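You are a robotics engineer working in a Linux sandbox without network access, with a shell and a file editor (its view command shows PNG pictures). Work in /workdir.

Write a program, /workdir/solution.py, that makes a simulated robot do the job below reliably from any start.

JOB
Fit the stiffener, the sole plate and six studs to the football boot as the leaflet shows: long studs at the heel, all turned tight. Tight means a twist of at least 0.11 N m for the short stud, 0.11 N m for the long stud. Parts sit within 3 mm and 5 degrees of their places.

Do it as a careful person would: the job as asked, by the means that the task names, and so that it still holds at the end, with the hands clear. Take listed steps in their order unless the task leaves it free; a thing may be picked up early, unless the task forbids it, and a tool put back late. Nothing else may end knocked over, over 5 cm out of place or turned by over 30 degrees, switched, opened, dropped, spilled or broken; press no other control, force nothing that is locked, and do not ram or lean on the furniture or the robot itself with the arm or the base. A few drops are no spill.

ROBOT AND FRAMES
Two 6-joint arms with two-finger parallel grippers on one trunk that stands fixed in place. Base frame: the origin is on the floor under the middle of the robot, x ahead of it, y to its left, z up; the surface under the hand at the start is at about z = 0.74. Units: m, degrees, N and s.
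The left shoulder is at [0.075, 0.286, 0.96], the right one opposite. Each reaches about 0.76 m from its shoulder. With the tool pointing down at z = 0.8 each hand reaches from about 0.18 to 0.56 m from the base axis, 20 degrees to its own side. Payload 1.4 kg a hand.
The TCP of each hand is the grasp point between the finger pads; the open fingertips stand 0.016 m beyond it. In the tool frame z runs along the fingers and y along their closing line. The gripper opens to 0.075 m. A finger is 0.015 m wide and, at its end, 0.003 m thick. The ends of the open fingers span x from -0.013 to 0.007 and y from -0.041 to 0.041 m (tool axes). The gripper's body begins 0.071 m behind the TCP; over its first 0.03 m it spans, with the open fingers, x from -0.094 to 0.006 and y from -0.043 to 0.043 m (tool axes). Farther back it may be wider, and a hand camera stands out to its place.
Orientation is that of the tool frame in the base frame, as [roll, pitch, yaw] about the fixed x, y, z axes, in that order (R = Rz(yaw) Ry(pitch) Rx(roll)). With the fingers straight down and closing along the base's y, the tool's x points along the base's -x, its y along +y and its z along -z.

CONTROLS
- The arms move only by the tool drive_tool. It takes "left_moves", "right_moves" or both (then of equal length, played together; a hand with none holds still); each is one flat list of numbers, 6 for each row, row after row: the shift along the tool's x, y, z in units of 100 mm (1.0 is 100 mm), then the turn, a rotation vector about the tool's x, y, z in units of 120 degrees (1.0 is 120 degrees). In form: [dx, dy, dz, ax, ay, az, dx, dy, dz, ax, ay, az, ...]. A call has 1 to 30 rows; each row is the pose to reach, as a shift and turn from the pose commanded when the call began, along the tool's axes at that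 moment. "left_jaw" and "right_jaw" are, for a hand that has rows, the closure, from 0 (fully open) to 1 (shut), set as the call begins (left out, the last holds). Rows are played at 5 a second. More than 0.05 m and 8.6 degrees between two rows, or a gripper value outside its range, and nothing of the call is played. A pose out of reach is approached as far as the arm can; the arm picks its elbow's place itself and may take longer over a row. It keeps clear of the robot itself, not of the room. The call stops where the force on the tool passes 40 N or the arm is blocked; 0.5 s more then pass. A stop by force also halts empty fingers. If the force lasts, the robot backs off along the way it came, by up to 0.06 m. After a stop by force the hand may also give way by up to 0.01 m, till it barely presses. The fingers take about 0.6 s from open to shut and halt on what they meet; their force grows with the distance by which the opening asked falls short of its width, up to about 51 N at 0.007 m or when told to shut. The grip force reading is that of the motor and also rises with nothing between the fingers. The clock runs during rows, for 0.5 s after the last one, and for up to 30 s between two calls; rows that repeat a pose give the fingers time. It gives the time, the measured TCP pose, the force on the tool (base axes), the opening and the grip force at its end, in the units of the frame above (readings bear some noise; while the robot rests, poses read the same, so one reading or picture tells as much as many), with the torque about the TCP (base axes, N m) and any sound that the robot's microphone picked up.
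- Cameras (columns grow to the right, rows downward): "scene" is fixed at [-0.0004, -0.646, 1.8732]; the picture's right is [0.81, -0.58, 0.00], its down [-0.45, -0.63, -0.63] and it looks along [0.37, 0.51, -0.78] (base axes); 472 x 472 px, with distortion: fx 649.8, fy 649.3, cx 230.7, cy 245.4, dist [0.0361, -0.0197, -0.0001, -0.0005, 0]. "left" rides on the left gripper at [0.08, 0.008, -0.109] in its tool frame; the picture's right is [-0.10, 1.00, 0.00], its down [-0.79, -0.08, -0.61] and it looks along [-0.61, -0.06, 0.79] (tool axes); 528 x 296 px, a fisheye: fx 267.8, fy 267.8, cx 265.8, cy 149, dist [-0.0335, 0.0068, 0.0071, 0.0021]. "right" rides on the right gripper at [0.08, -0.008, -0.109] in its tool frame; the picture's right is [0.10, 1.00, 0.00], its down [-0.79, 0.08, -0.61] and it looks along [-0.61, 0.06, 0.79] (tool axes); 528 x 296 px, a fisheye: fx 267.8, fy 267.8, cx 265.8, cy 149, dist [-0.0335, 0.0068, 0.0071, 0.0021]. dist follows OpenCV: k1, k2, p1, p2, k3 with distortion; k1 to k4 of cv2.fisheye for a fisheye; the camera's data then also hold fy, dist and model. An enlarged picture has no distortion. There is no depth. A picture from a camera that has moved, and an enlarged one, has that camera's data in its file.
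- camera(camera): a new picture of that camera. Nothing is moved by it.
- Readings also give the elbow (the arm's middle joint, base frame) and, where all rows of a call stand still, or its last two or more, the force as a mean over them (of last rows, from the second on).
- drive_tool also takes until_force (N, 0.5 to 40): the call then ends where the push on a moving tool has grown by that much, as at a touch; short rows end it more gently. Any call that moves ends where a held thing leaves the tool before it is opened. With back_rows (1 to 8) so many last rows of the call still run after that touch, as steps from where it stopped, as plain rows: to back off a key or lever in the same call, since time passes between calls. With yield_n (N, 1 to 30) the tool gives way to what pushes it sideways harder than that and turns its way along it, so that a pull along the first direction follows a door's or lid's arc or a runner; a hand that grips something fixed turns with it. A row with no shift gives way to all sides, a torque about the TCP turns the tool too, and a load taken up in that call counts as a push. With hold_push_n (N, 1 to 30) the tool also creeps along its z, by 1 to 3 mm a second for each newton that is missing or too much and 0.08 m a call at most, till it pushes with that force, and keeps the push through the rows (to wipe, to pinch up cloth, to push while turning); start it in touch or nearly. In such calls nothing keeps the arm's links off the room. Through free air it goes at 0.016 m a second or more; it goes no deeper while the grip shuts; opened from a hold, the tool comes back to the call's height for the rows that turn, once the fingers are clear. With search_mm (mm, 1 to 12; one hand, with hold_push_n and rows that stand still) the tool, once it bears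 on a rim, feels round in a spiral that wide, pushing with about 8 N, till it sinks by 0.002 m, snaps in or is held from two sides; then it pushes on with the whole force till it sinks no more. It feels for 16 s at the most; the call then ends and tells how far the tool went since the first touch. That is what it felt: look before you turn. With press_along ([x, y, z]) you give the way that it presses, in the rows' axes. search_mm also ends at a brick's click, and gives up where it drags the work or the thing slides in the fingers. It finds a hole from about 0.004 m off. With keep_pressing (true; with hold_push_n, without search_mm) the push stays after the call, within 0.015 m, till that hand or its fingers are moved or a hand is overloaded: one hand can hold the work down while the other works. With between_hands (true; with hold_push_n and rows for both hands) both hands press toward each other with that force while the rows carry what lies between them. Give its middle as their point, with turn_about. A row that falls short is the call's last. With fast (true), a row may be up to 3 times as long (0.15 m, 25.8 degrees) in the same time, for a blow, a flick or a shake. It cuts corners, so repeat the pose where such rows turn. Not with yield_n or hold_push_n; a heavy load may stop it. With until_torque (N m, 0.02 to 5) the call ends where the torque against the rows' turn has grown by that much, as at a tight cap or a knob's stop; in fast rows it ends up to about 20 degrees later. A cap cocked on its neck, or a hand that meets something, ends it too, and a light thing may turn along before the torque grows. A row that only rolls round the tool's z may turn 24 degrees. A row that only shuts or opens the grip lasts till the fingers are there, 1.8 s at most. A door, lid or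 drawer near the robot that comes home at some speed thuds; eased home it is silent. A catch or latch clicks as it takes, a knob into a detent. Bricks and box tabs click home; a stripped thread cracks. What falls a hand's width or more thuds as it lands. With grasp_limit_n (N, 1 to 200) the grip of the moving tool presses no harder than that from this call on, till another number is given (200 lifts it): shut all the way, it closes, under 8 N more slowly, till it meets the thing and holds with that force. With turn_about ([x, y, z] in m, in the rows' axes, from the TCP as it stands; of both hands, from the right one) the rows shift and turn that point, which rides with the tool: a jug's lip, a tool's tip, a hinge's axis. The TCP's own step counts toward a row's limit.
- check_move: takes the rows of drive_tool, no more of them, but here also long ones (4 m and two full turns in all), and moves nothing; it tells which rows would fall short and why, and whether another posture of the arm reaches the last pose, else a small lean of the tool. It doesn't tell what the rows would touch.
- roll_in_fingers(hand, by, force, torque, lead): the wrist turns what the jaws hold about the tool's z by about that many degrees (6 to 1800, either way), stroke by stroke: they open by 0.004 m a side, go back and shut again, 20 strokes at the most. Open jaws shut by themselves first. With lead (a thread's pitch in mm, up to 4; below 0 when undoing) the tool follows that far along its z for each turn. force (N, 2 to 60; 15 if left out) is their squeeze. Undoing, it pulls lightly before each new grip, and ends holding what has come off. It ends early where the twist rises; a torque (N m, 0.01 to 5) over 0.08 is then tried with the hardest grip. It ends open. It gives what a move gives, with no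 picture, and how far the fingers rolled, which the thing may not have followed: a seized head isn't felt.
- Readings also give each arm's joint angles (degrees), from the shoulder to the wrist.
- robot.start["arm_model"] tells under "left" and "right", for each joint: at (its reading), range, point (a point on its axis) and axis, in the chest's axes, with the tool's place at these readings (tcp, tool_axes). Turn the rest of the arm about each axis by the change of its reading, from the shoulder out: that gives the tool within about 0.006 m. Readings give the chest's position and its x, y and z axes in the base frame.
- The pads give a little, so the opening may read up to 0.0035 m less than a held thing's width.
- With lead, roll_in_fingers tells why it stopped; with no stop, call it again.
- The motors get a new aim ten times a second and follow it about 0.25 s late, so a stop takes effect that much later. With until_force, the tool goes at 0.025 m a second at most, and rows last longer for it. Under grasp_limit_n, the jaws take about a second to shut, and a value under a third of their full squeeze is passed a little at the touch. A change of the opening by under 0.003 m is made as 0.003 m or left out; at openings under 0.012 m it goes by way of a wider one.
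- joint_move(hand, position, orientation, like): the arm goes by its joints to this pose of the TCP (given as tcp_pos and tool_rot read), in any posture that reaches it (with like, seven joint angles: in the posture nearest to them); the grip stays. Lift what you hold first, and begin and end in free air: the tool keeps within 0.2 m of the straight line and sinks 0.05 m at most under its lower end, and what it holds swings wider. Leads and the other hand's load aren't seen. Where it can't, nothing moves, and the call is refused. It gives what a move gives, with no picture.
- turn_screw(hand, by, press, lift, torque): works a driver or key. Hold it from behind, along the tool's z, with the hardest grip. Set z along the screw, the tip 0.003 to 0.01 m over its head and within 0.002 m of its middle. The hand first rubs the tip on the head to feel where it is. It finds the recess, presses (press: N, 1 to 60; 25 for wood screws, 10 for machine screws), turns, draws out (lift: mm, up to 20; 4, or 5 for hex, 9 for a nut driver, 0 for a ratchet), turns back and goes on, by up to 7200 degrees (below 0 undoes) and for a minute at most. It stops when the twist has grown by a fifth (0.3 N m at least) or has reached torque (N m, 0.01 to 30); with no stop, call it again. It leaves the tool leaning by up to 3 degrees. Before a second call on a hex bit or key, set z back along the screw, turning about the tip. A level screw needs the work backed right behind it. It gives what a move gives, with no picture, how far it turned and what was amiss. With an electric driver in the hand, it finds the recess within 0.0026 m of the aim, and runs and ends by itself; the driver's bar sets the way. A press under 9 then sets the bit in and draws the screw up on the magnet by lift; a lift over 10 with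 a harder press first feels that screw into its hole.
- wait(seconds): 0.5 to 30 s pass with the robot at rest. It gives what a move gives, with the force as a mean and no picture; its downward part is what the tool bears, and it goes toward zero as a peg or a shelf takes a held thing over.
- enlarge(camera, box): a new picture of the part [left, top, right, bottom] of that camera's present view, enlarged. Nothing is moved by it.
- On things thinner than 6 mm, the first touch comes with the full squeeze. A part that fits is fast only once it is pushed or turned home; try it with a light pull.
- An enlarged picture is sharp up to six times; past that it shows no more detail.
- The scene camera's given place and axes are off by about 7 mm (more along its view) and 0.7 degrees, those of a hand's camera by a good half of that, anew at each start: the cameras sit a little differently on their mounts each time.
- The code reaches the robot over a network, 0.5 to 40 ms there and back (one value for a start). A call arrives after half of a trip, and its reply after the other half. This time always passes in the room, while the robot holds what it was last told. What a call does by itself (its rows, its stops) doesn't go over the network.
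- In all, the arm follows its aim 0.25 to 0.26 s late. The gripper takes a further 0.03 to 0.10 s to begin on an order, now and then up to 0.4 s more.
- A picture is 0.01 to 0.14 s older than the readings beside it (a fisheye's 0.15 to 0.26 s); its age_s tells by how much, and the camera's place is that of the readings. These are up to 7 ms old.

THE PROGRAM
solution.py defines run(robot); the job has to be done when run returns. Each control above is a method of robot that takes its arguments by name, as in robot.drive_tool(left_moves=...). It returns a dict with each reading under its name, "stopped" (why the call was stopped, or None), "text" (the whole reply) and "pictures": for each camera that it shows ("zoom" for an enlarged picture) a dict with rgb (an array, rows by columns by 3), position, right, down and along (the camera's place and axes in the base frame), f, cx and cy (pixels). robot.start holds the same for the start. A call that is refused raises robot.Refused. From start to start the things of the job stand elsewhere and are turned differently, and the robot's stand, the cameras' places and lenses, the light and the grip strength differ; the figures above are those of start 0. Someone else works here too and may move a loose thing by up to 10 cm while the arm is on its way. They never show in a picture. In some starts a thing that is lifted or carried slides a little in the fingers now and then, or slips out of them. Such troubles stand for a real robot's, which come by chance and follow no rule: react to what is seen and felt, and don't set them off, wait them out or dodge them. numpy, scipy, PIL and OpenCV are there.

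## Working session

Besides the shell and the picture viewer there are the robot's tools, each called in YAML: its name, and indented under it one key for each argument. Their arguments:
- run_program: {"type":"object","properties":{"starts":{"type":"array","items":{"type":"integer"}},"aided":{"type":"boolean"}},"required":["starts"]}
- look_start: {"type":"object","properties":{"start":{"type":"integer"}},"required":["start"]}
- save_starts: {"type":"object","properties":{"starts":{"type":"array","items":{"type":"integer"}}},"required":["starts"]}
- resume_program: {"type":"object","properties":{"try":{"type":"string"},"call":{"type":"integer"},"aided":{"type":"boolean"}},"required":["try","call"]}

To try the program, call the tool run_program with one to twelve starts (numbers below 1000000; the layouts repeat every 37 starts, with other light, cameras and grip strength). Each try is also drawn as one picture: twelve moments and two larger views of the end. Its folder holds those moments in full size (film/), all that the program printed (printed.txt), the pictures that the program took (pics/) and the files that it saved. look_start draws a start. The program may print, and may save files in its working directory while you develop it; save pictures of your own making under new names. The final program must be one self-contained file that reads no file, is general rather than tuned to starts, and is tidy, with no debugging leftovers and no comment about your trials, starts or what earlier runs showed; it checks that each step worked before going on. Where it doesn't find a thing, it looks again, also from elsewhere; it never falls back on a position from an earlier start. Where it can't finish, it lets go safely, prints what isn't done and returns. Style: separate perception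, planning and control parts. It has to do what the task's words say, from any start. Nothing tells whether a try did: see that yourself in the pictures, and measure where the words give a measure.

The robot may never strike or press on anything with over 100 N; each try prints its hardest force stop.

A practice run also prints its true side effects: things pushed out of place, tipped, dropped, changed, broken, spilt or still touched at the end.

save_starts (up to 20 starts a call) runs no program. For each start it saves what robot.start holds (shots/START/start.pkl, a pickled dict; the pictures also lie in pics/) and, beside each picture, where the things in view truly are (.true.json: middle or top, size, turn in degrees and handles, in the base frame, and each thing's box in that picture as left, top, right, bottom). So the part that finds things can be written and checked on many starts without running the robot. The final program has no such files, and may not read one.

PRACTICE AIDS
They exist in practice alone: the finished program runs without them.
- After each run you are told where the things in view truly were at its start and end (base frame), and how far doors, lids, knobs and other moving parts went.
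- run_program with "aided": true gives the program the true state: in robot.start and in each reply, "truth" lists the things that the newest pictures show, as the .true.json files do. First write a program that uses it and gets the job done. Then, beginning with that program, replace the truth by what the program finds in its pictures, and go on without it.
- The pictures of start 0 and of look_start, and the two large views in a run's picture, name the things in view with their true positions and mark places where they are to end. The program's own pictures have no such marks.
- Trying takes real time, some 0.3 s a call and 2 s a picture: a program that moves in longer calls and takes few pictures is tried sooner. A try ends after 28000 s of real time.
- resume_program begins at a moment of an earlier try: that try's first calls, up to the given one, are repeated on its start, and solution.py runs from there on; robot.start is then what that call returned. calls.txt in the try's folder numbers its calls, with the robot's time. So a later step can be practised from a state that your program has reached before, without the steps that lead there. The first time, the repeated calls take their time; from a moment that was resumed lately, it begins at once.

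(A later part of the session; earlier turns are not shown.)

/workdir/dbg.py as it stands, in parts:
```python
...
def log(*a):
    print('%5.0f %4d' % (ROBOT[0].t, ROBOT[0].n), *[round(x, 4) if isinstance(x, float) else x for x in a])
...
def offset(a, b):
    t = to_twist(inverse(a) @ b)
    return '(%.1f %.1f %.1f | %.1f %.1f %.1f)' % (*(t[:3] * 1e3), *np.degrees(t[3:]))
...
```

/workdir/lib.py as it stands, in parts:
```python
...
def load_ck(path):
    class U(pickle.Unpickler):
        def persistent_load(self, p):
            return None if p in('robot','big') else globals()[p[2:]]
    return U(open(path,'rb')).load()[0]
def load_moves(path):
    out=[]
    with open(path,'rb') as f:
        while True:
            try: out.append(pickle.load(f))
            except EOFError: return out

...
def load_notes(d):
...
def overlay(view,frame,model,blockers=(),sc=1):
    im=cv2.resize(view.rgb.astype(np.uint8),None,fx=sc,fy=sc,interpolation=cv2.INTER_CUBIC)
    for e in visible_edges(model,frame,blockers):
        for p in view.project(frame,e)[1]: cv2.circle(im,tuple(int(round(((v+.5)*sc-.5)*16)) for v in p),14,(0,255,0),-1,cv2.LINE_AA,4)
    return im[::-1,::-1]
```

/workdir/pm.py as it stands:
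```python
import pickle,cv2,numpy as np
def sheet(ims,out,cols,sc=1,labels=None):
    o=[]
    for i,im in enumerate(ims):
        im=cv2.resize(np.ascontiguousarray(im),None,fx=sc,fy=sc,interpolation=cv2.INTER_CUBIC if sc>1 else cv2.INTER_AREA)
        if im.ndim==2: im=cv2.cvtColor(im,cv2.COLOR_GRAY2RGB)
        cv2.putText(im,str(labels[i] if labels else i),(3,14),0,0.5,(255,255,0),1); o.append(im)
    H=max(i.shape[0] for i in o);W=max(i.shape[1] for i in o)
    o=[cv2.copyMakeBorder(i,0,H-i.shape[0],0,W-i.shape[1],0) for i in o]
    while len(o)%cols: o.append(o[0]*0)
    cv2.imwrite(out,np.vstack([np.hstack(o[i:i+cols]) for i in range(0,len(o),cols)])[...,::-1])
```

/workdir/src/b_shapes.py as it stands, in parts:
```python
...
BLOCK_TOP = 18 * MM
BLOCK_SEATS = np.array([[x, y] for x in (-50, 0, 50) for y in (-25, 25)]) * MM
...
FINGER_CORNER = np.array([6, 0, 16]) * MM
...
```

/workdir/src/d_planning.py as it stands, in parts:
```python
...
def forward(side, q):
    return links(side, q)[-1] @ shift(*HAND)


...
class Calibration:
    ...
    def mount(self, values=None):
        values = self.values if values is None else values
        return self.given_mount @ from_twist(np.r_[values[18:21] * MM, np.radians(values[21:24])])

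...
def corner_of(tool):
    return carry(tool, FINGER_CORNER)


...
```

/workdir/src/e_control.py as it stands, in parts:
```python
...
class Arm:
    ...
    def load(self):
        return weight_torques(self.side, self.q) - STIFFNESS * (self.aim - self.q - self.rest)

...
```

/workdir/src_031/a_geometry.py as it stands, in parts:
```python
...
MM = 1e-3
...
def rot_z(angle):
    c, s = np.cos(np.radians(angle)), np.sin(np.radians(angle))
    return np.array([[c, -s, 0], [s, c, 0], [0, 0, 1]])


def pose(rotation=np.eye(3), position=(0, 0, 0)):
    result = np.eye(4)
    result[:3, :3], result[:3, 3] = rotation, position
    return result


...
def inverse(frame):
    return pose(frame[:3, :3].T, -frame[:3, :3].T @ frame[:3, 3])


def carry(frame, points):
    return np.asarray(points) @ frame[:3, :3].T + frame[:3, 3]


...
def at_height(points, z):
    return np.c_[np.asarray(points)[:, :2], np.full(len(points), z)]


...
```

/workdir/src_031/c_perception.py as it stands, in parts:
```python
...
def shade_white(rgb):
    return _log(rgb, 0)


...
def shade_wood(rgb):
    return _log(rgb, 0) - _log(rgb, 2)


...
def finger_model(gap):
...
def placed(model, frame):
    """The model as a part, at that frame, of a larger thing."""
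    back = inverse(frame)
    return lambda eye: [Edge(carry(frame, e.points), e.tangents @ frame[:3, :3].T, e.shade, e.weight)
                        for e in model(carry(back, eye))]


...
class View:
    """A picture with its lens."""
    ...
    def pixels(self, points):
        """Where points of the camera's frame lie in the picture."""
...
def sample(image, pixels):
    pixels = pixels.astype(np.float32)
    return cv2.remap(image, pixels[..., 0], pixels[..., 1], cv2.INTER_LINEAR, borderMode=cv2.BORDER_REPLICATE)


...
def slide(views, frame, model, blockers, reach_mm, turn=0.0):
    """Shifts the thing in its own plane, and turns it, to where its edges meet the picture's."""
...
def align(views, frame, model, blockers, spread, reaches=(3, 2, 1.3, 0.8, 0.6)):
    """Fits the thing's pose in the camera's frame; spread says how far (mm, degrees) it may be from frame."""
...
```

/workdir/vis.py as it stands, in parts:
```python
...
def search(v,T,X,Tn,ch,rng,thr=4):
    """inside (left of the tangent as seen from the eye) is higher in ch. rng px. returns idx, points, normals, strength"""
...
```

```bash
cd /workdir && python - <<'E'
from lib import *
M=load_moves('runs/035_start15/moves.pkl')
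for m in M:
    if 385<=m['t']<=408:
        print(m['t'],m['side'],'q0',m['q0'],'q',m['q'],corner_of(forward(m['side'],m['joints'])))
        if m['t']>400: print(m['aims'][::2])
E
grep -n "out of reach" runs/035_start15/*.txt | head -5; ls runs/035_start15 | grep -v jpg
```

```text
385.3 left q0 [  3.9   23.26 151.67 -37.     1.     1.4 ] q [  3.83  23.7  151.09 -37.2    1.02   1.4 ] [0.42 0.33 0.75]
386.8 left q0 [  3.83  23.7  151.09 -37.2    1.02   1.4 ] q [  3.93  22.83 150.67 -34.48   0.91   1.4 ] [0.42 0.33 0.75]
388.4 left q0 [  3.93  22.83 150.67 -34.48   0.91   1.4 ] q [  3.8   23.   150.32 -34.29   0.9    1.4 ] [0.42 0.33 0.75]
389.7 left q0 [  3.8   23.   150.32 -34.29   0.9    1.4 ] q [  3.98  23.12 150.24 -34.38   0.79   1.4 ] [0.42 0.33 0.75]
391.0 left q0 [  3.98  23.12 150.24 -34.38   0.79   1.4 ] q [  4.02  23.32 149.91 -34.4    0.71   1.5 ] [0.42 0.33 0.75]
392.5 left q0 [  4.02  23.32 149.91 -34.4    0.71   1.5 ] q [  4.12  23.04 149.2  -32.5    0.51   1.7 ] [0.42 0.33 0.75]
393.8 left q0 [  4.12  23.04 149.2  -32.5    0.51   1.7 ] q [  4.11  22.86 148.47 -30.82   0.4    1.9 ] [0.42 0.32 0.75]
395.1 left q0 [  4.11  22.86 148.47 -30.82   0.4    1.9 ] q [  4.09  22.72 147.84 -29.38   0.3    2.  ] [0.42 0.32 0.75]
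396.4 left q0 [  4.09  22.72 147.84 -29.38   0.3    2.  ] q [  4.12  22.51 147.23 -27.89   0.21   2.1 ] [0.42 0.32 0.75]
400.0 left q0 [  4.12  22.51 147.23 -27.89   0.21   2.1 ] q [  3.81  18.71 166.6  -47.     1.5    1.3 ] [0.35 0.32 0.74]
401.3 left q0 [  3.81  18.71 166.6  -47.     1.5    1.3 ] q [  3.89   5.65 164.42 -28.2    0.69   1.3 ] [0.34 0.32 0.77]
[[  3.73   4.84 164.53 -27.33   0.37   0.89]
 [  3.73   4.84 164.53 -27.33   0.37   0.89]]
402.6 left q0 [  3.89   5.65 164.42 -28.2    0.69   1.3 ] q [  3.8    5.64 164.4  -28.1    0.7    1.3 ] [0.34 0.32 0.77]
[[  3.73   4.84 164.53 -27.33   0.37   0.89]
 [  3.73   4.84 164.53 -27.33   0.37   0.89]]
404.1 left q0 [  3.8    5.64 164.4  -28.1    0.7    1.3 ] q [  3.78   4.78 164.4  -27.4    0.79   1.3 ] [0.34 0.32 0.77]
[[  3.71  -4.88 161.28 -12.01   1.63   1.  ]
 [  3.71 -18.92 154.14   9.14   1.5    1.  ]
 [  3.71 -25.97 144.38  25.94   1.5    1.  ]
 [  5.75 -22.22 131.15  41.45   1.53   0.98]
 [  9.64 -11.86 115.69  57.85   1.57   0.95]
 [ 13.32  -1.56  99.84  73.94   1.59   0.91]
 [ 15.17   3.74  91.78  81.97   1.6    0.89]
 [ 15.17   3.74  91.78  81.97   1.6    0.89]]
406.3 left q0 [  3.78   4.78 164.4  -27.4    0.79   1.3 ] q [  3.77   4.78 164.4  -27.4    0.78   1.29] [0.34 0.32 0.77]
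[[  3.63  -5.53 161.23 -11.44   1.8    0.97]
 [  3.64 -19.22 154.1    9.35   1.53   0.97]
 [  3.64 -26.12 144.44  25.9    1.53   0.97]
 [  5.7  -22.33 131.26  41.34   1.55   0.95]
 [  9.61 -11.92 115.76  57.78   1.58   0.93]
 [ 13.31  -1.58  99.86  73.92   1.59   0.9 ]
 [ 15.17   3.74  91.78  81.97   1.6    0.89]
 [ 15.17   3.74  91.78  81.97   1.6    0.89]]
runs/035_start15/log.txt:36:Trouble: the stiffener stays out of reach.
runs/035_start15/log.txt:42:    raise Trouble("the stiffener stays out of reach")
runs/035_start15/log.txt:53:Trouble: the stiffener stays out of reach.
runs/035_start15/log.txt:59:    raise Trouble("the stiffener stays out of reach")
runs/035_start15/log.txt:70:Trouble: the stiffener stays out of reach.
calls.txt
ck_step1.pkl
film
film.png
log.txt
moves.pkl
notes.pkl
pics
printed.txt
solution.py
```

```bash
cd /workdir && python - <<'E'
import glob,re,numpy as np
np.set_printoptions(precision=1,suppress=True,linewidth=200)
for d in sorted(glob.glob('runs/035_*')+glob.glob('runs/031_*')):
    f=d+'/log.txt'
    try: L=open(f).read().split('\n')
    except: L=open(d+'/printed.txt').read().split('\n')
    H=[l.split('hold ')[1] for l in L if ' hold (' in l]
    S=[]
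    for l in L:
        if 'hover miss' in l:
            a,b=[np.array([float(x) for x in s.replace('|',' ').split()]) for s in re.findall(r'\(([^)]*)\)',l)]
            S.append(a-b)
    print(d[5:],' '.join(H))
    if S: S=np.array(S); print('      stud-model max',np.abs(S).max(0),'mean',S.mean(0), 'min support', min(float(l.split()[-2]) for l in L if re.search(r' [rl] stud \[',l)))
E
```

```text
031_start0 (-1.4 -1.0 0.5 | 2.4 -0.1 0.3) (0.4 0.0 0.0 | 0.8 0.2 -0.1) (-0.1 -0.1 0.0 | -0.0 0.0 -0.2) (-0.0 -0.0 -0.0 | -0.0 -0.0 0.0)
      stud-model max [2.1 2.  2.3 2.6 1.3 3.8] mean [-0.7 -0.7 -0.4 -0.3 -0.4 -0.1] min support 0.3
031_start6 (-0.6 0.4 0.0 | 1.5 0.1 -0.1) (0.0 0.0 -0.0 | -0.5 0.2 -0.0) (0.1 -0.4 -0.0 | 0.0 0.1 -0.6) (0.0 0.0 -0.0 | -0.1 0.0 0.0)
031_start8 (2.9 -0.1 -0.4 | 0.4 -0.2 -0.3) (-0.2 -0.1 0.2 | 0.3 0.1 0.3) (-1.1 -0.0 0.1 | 0.0 0.0 -0.0) (-0.0 0.0 -0.0 | -0.1 0.0 -0.0)
      stud-model max [2.3 2.2 1.4 2.6 1.3 1.7] mean [-0.4  1.   0.  -1.  -0.2 -0.3] min support 0.57
031_start9 (3.5 1.6 -0.2 | 1.3 0.0 1.3) (-0.3 -0.0 0.2 | 0.7 0.1 -0.4)
035_start10 (-0.7 1.3 -0.0 | 1.9 -0.2 0.5) (-0.4 0.1 0.3 | 0.1 0.1 -0.3) (0.1 -0.1 0.0 | -0.0 -0.0 -0.1) (0.0 0.0 -0.0 | -0.1 0.0 -0.0)
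      stud-model max [1.  1.2 0.9 1.4 1.6 1.3] mean [ 0.2  0.2  0.1 -0.4 -0.7 -0.5] min support 0.74
035_start11 (2.7 -0.0 -0.3 | -1.1 -0.1 -0.9) (-0.4 -0.1 0.3 | 0.2 0.0 0.4) (1.0 0.1 0.1 | -0.0 -0.0 0.3) (0.0 -0.0 -0.0 | -0.1 -0.0 0.0)
      stud-model max [1.7 1.4 1.3 1.1 1.1 1.3] mean [ 0.5 -0.1 -0.  -0.3 -0.6 -0.5] min support 0.65
035_start12 (2.3 0.8 -0.4 | 1.0 -0.1 0.4) (-0.4 0.0 0.3 | 0.2 0.1 -0.0)
035_start15 
035_start16 (-0.3 -0.4 0.2 | 0.7 0.0 -0.1) (-0.1 0.0 0.1 | 0.2 0.2 0.1) (0.6 -0.1 0.1 | -0.0 -0.0 -0.1) (0.0 -0.0 -0.0 | -0.1 -0.0 -0.0)
      stud-model max [2.4 1.8 0.9 1.  2.3 1.7] mean [ 1.5 -0.6 -0.2  0.  -0.5 -0.4] min support 0.63
035_start2 (0.1 0.9 0.2 | 0.5 -0.1 -0.1) (-0.3 0.1 0.2 | -0.1 0.2 0.1) (0.5 0.1 0.1 | -0.0 0.0 0.1) (0.0 0.0 -0.0 | -0.0 0.0 0.0)
      stud-model max [1.3 2.1 1.  1.7 1.2 1.7] mean [ 0.4 -0.7 -0.1 -0.3 -0.6 -0.6] min support 0.51
035_start3 (2.0 0.1 -0.1 | 2.1 -0.1 0.7) (-0.1 -0.0 0.2 | 0.1 0.1 -0.2) (0.5 -0.3 -0.0 | -0.0 -0.0 0.1) (0.0 0.0 -0.0 | -0.1 0.0 0.0)
      stud-model max [1.2 0.9 1.9 0.9 2.  3.4] mean [ 0.3 -0.   0.1 -0.3 -0.9 -0.4] min support 0.71
035_start4 (0.7 0.3 0.1 | 0.4 -0.0 -0.3) (-0.8 -0.0 0.4 | -0.1 0.1 0.4) (-0.0 -0.1 0.0 | -0.0 0.0 -0.1) (0.0 0.0 -0.1 | -0.1 -0.0 -0.0)
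      stud-model max [2.  1.5 1.  2.1 1.9 1.1] mean [ 1.   0.7  0.1 -0.7 -0.7 -0.4] min support 0.78
035_start5 (4.4 0.0 -0.2 | 0.7 -0.4 0.5) (-0.2 0.1 0.2 | 0.2 0.2 -0.4)
035_start6 (-0.6 -0.4 0.9 | 1.2 -0.0 0.4) (0.0 0.0 -0.0 | -0.3 0.2 -0.2) (-0.1 -0.1 -0.1 | -0.0 0.0 0.0) (0.0 -0.0 -0.0 | -0.1 0.0 0.0)
      stud-model max [1.7 0.9 0.9 1.5 1.7 2.2] mean [ 0.6  0.3 -0.  -0.3 -0.4 -0.5] min support 0.72
035_start7 (-0.3 1.1 0.2 | 1.2 0.0 0.4) (-1.2 0.1 0.4 | 0.2 0.2 -0.1) (-1.4 -0.2 0.2 | 0.0 0.0 -0.6) (-0.0 0.0 -0.0 | -0.1 0.0 0.0)
      stud-model max [1.5 1.4 1.4 1.  0.8 1.4] mean [ 0.5 -0.1 -0.1 -0.3 -0.2 -0.4] min support 0.69
035_start9 (4.1 0.7 -0.1 | 1.9 -0.0 1.1) (-0.2 0.0 0.2 | 0.2 0.0 -0.4) (0.6 -0.0 0.1 | -0.0 -0.0 -0.3) (-0.0 0.0 -0.1 | -0.1 0.0 0.0)
      stud-model max [1.3 1.2 1.3 1.6 1.5 0.9] mean [ 0.4 -0.4 -0.3 -0.2 -0.1  0.1] min support 0.72
```

```bash
cd /workdir && grep -n "stock\|fingers" runs/035_start6/log.txt runs/035_start12/log.txt | cut -c1-200; grep -h "fingers 0\|fingers 1" runs/035_*/log.txt | awk '{printf "%s ", $4}'; echo; cat ov.py; ls runs/035_start12/pics | head -5; ls runs/035_start12/pics | wc -l
```

```text
runs/035_start6/log.txt:1:    6    4 fingers 1.0
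runs/035_start6/log.txt:14:   42   42 fingers 1.0
runs/035_start6/log.txt:78:  193  184 stock {0: True, 2: False, 3: True, 4: False, 5: False}
runs/035_start6/log.txt:170:  358  297 stock {0: True, 1: False, 3: True}
runs/035_start12/log.txt:1:    5    4 fingers 0.9833
runs/035_start12/log.txt:14:   42   42 fingers 0.55
runs/035_start12/log.txt:15:   44   45 fingers 0.5333
runs/035_start12/log.txt:16:   46   48 fingers 0.6
runs/035_start12/log.txt:17:Trouble: the right camera doesn't see its fingers.
runs/035_start12/log.txt:25:    raise Trouble("the %s camera doesn't see its fingers" % arm.side)
runs/035_start12/log.txt:28:   55   59 fingers 0.5667
runs/035_start12/log.txt:29:   57   62 fingers 0.5167
runs/035_start12/log.txt:30:   60   65 fingers 0.6
runs/035_start12/log.txt:31:Trouble: the right camera doesn't see its fingers.
runs/035_start12/log.txt:39:    raise Trouble("the %s camera doesn't see its fingers" % arm.side)
runs/035_start12/log.txt:42:   68   76 fingers 0.5333
runs/035_start12/log.txt:43:   70   79 fingers 0.9667
1.0 1.0 1.0 1.0 0.9833 0.55 0.5333 0.6 0.5667 0.5167 0.6 0.5333 0.9667 1.0 1.0 1.0 1.0 1.0 1.0 1.0 1.0 0.9167 1.0 1.0 0.5833 1.0 1.0 1.0 1.0 1.0 1.0 1.0 
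import sys,glob,cv2,os
from pm import sheet
d=sys.argv[1]; d=d if os.path.isdir(d) else sorted(glob.glob('runs/%s*'%d))[-1]
F=sorted(glob.glob(d+'/o*%s*.jpg'%(sys.argv[2] if len(sys.argv)>2 else '')))
if len(sys.argv)>3: F=eval('F[%s]'%sys.argv[3])
cols=int(sys.argv[4]) if len(sys.argv)>4 else 4
ims=[cv2.imread(f)[...,::-1] for f in F]
sheet(ims,'v/a.png',cols,min(1.5,2000/cols/max(i.shape[1] for i in ims)),[os.path.basename(f)[1:-4] for f in F]); print(len(F))
000_left.json
000_left.png
000_right.json
000_right.png
000_scene.json
234
```

```bash
cd /workdir && cat pm.py | head -30; ls runs/035_start12/pics | grep png | sed -n 28,45p | tr '\n' ' '; echo; ls runs/035_start6/pics | grep png | awk -F_ '$1>=178 && $1<=186' | tr '\n' ' '
```

```text
import pickle,cv2,numpy as np
def sheet(ims,out,cols,sc=1,labels=None):
    o=[]
    for i,im in enumerate(ims):
        im=cv2.resize(np.ascontiguousarray(im),None,fx=sc,fy=sc,interpolation=cv2.INTER_CUBIC if sc>1 else cv2.INTER_AREA)
        if im.ndim==2: im=cv2.cvtColor(im,cv2.COLOR_GRAY2RGB)
        cv2.putText(im,str(labels[i] if labels else i),(3,14),0,0.5,(255,255,0),1); o.append(im)
    H=max(i.shape[0] for i in o);W=max(i.shape[1] for i in o)
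    o=[cv2.copyMakeBorder(i,0,H-i.shape[0],0,W-i.shape[1],0) for i in o]
    while len(o)%cols: o.append(o[0]*0)
    cv2.imwrite(out,np.vstack([np.hstack(o[i:i+cols]) for i in range(0,len(o),cols)])[...,::-1])
044_zoom.png 048_zoom.png 049_zoom.png 051_zoom.png 052_zoom.png 054_zoom.png 055_zoom.png 056_scene.png 057_left.png 058_right.png 066_zoom.png 067_zoom.png 069_zoom.png 070_zoom.png 073_zoom.png 074_zoom.png 075_scene.png 076_left.png 
180_zoom.png 181_zoom.png 183_zoom.png 184_zoom.png 
```

```bash
cd /workdir && ls runs/035_start12/pics | grep png | sed -n 20,60p | tr '\n' ' '; python - <<'E'
from pm import *
import glob
F=['runs/035_start12/pics/%s_zoom.png'%k for k in ('048','049','051','052','054','055')]+['runs/035_start6/pics/184_zoom.png']
ims=[cv2.imread(f)[::-1,::-1,::-1] for f in F]; print([i.shape for i in ims])
sheet(ims,'v/a.png',4,0.8)
E
```

```text
030_zoom.png 032_zoom.png 033_zoom.png 036_zoom.png 037_zoom.png 039_zoom.png 040_zoom.png 042_zoom.png 044_zoom.png 048_zoom.png 049_zoom.png 051_zoom.png 052_zoom.png 054_zoom.png 055_zoom.png 056_scene.png 057_left.png 058_right.png 066_zoom.png 067_zoom.png 069_zoom.png 070_zoom.png 073_zoom.png 074_zoom.png 075_scene.png 076_left.png 077_right.png 085_zoom.png 086_zoom.png 088_zoom.png 089_zoom.png 092_right.png 093_zoom.png 094_zoom.png 096_zoom.png 097_zoom.png 100_zoom.png 101_zoom.png 103_zoom.png 104_zoom.png 107_zoom.png [(528, 528, 3), (528, 528, 3), (528, 528, 3), (528, 528, 3), (528, 528, 3), (528, 528, 3), (528, 528, 3)]
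```

View /workdir/v/a.png

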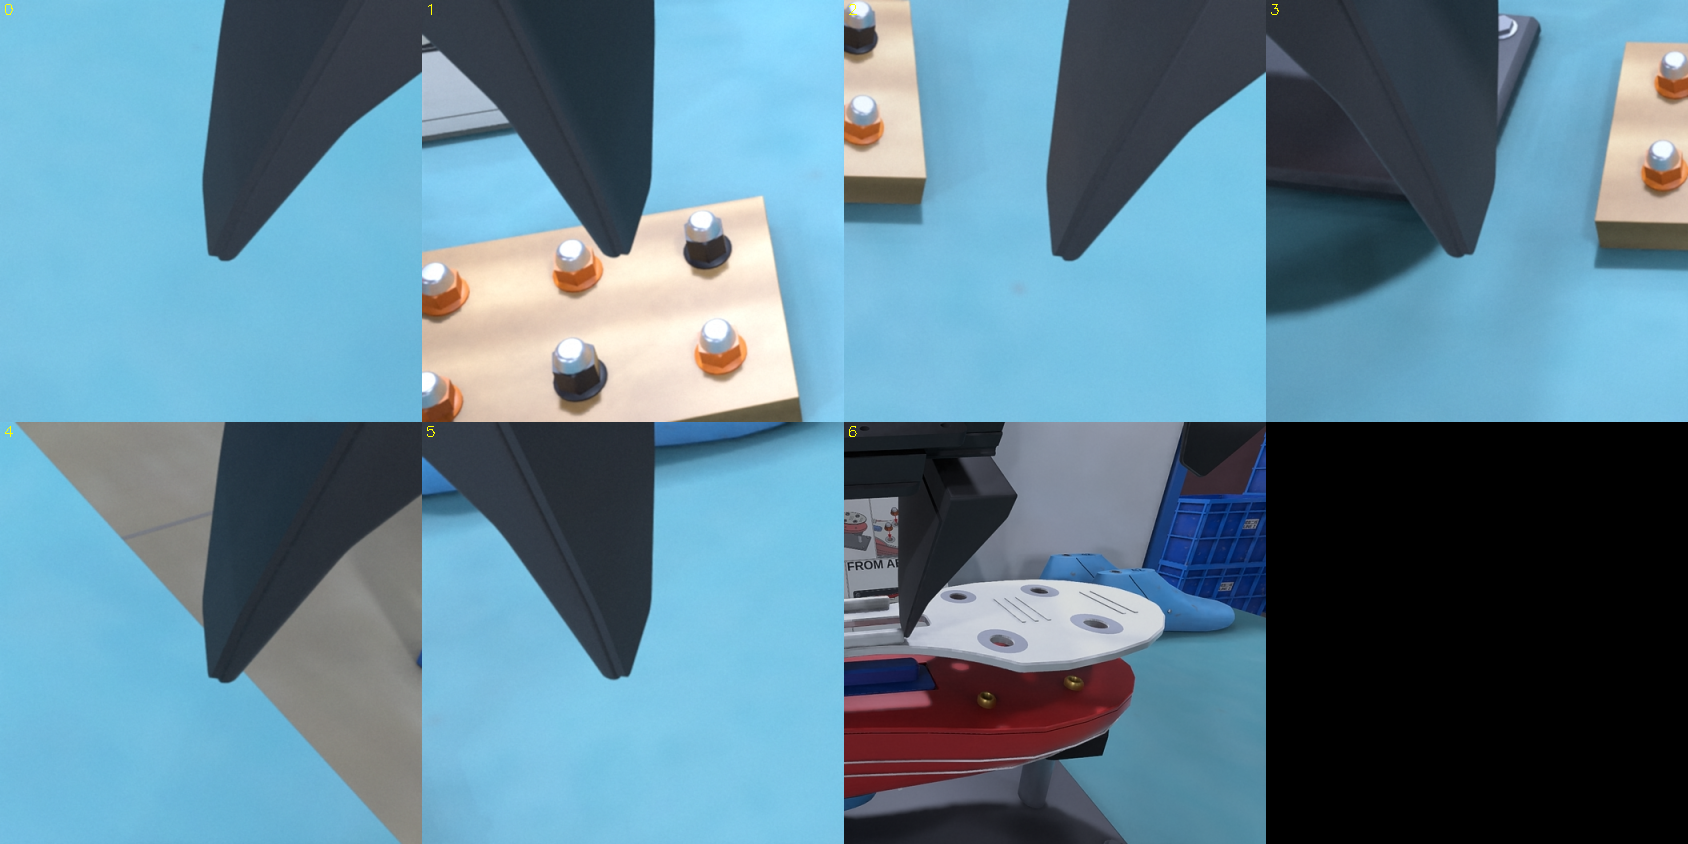

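```bash
cd /workdir && cat runs/035_start12/pics/048_zoom.json | head -c 600; echo; cat > an22.py <<'E'
from lib import *
import json
from pm import sheet
def pic(f):
    p=json.load(open(f+'.json')); p['rgb']=cv2.imread(f+'.png')[...,::-1]; return p
d='runs/035_start12/'
j=load_ck(d+'ck_step1.pkl'); arm=j.right
print(arm.calibration.values[18:24])
views=[View(pic(d+'pics/%s_zoom'%k)) for k in ('048','049')]
model, seat = finger_model(0.0751), inverse(arm.calibration.given_mount)
facing = pose(position=carry(seat, FINGER_CORNER))
frame = slide(views, facing, placed(model, inverse(facing) @ seat), [], 11) @ inverse(facing) @ seat
print(offset(seat,frame))
s = align(views, frame, model, [], (6, 6, 6, 0.5, 0.5, 0.5), (4, 3, 2, 1.3, 0.8, 0.5))
print(offset(seat,s.pose),s.support, offset(seat,inverse(arm.calibration.mount())))
sheet([overlay(v,f,model) for f in (frame,s.pose) for v in views],'v/a.png',4,0.8)
E
python an22.py
```

```text
{"position": [0.2474, -0.3582, 1.1217], "right": [0.167, 0.986, -0.004], "down": [0.7227, -0.1197, 0.6807], "along": [0.6706, -0.1166, -0.7326], "f": 1421.8, "cx": 671.2, "cy": 399.5, "age_s": 0.204}
[ 0.93 -2.23  9.53  0.29  0.02 -0.57]
(-2.3 -3.5 -1.5 | 0.0 0.0 0.0)
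(-2.5 -4.0 1.6 | -0.0 -0.1 -0.4) 0.55 (3.5 -1.3 -9.3 | -0.4 -0.3 0.5)
```

```bash
cd /workdir && cat > an23.py <<'E'
from lib import *
from pm import sheet
ims=[]
for d in sorted(glob.glob('runs/035_*')):
    for n in load_notes(d):
        if n['tag']=='spot stud block':
            view,frame=n['views'][0],n['local']
            eye=inverse(frame)[:3,3]; out=[]
            for seat, place in enumerate(at_height(BLOCK_SEATS, BLOCK_TOP)):
                toward = np.degrees(np.arctan2(*(eye - place)[1::-1]))
                stud, wood = (np.median(sample(view.rgb, view.pixels(carry(frame, place + np.array(
                    [rot_z(toward + turn) @ [radius, 0, z] for turn in range(-40, 41, 10)]) * MM))[None])[0], 0)
                    for radius, z in ((7.5, 3.5), (15, 0)))
                out.append('%4.0f %4.0f'%(shade_wood(stud) - shade_wood(wood),shade_white(stud) - shade_white(wood)))
            print(d[9:].ljust(8),' | '.join(out))
            if d.endswith('t6'): ims.append(overlay(view,frame,block_model))
sheet(ims,'v/a.png',2,1)
E
python an23.py
```

```text
start10    -8  -76 |   64  -18 |   59  -20 |  -11  -75 |   62  -19 |   56  -20
start11    -8  -84 |   68  -17 |   66  -18 |   -9  -82 |   66  -21 |   64  -18
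start16   -10  -82 |   66  -24 |   59  -28 |  -12  -76 |   61  -20 |   62  -15
start2     -8  -81 |   63  -21 |   63  -19 |  -10  -79 |   61  -22 |   61  -18
start3    -12  -83 |   60  -20 |   60  -18 |  -14  -73 |   56  -17 |   47  -14
start4    -10  -85 |   61  -23 |   57  -27 |  -11  -85 |   61  -29 |   65  -29
start6    -13  -78 |  -10   -7 |   58  -21 |  -20  -79 |   66  -22 |   56  -19
start6    -10  -81 |   60  -18 |   -0    5 |  -11  -78 |   -0    4 |   -1   -1
start7     -9  -79 |   62  -20 |   64  -22 |  -10  -78 |   65  -23 |   59  -20
start9     -9  -80 |   56  -20 |   64  -21 |  -14  -85 |   61  -31 |   64  -19
```

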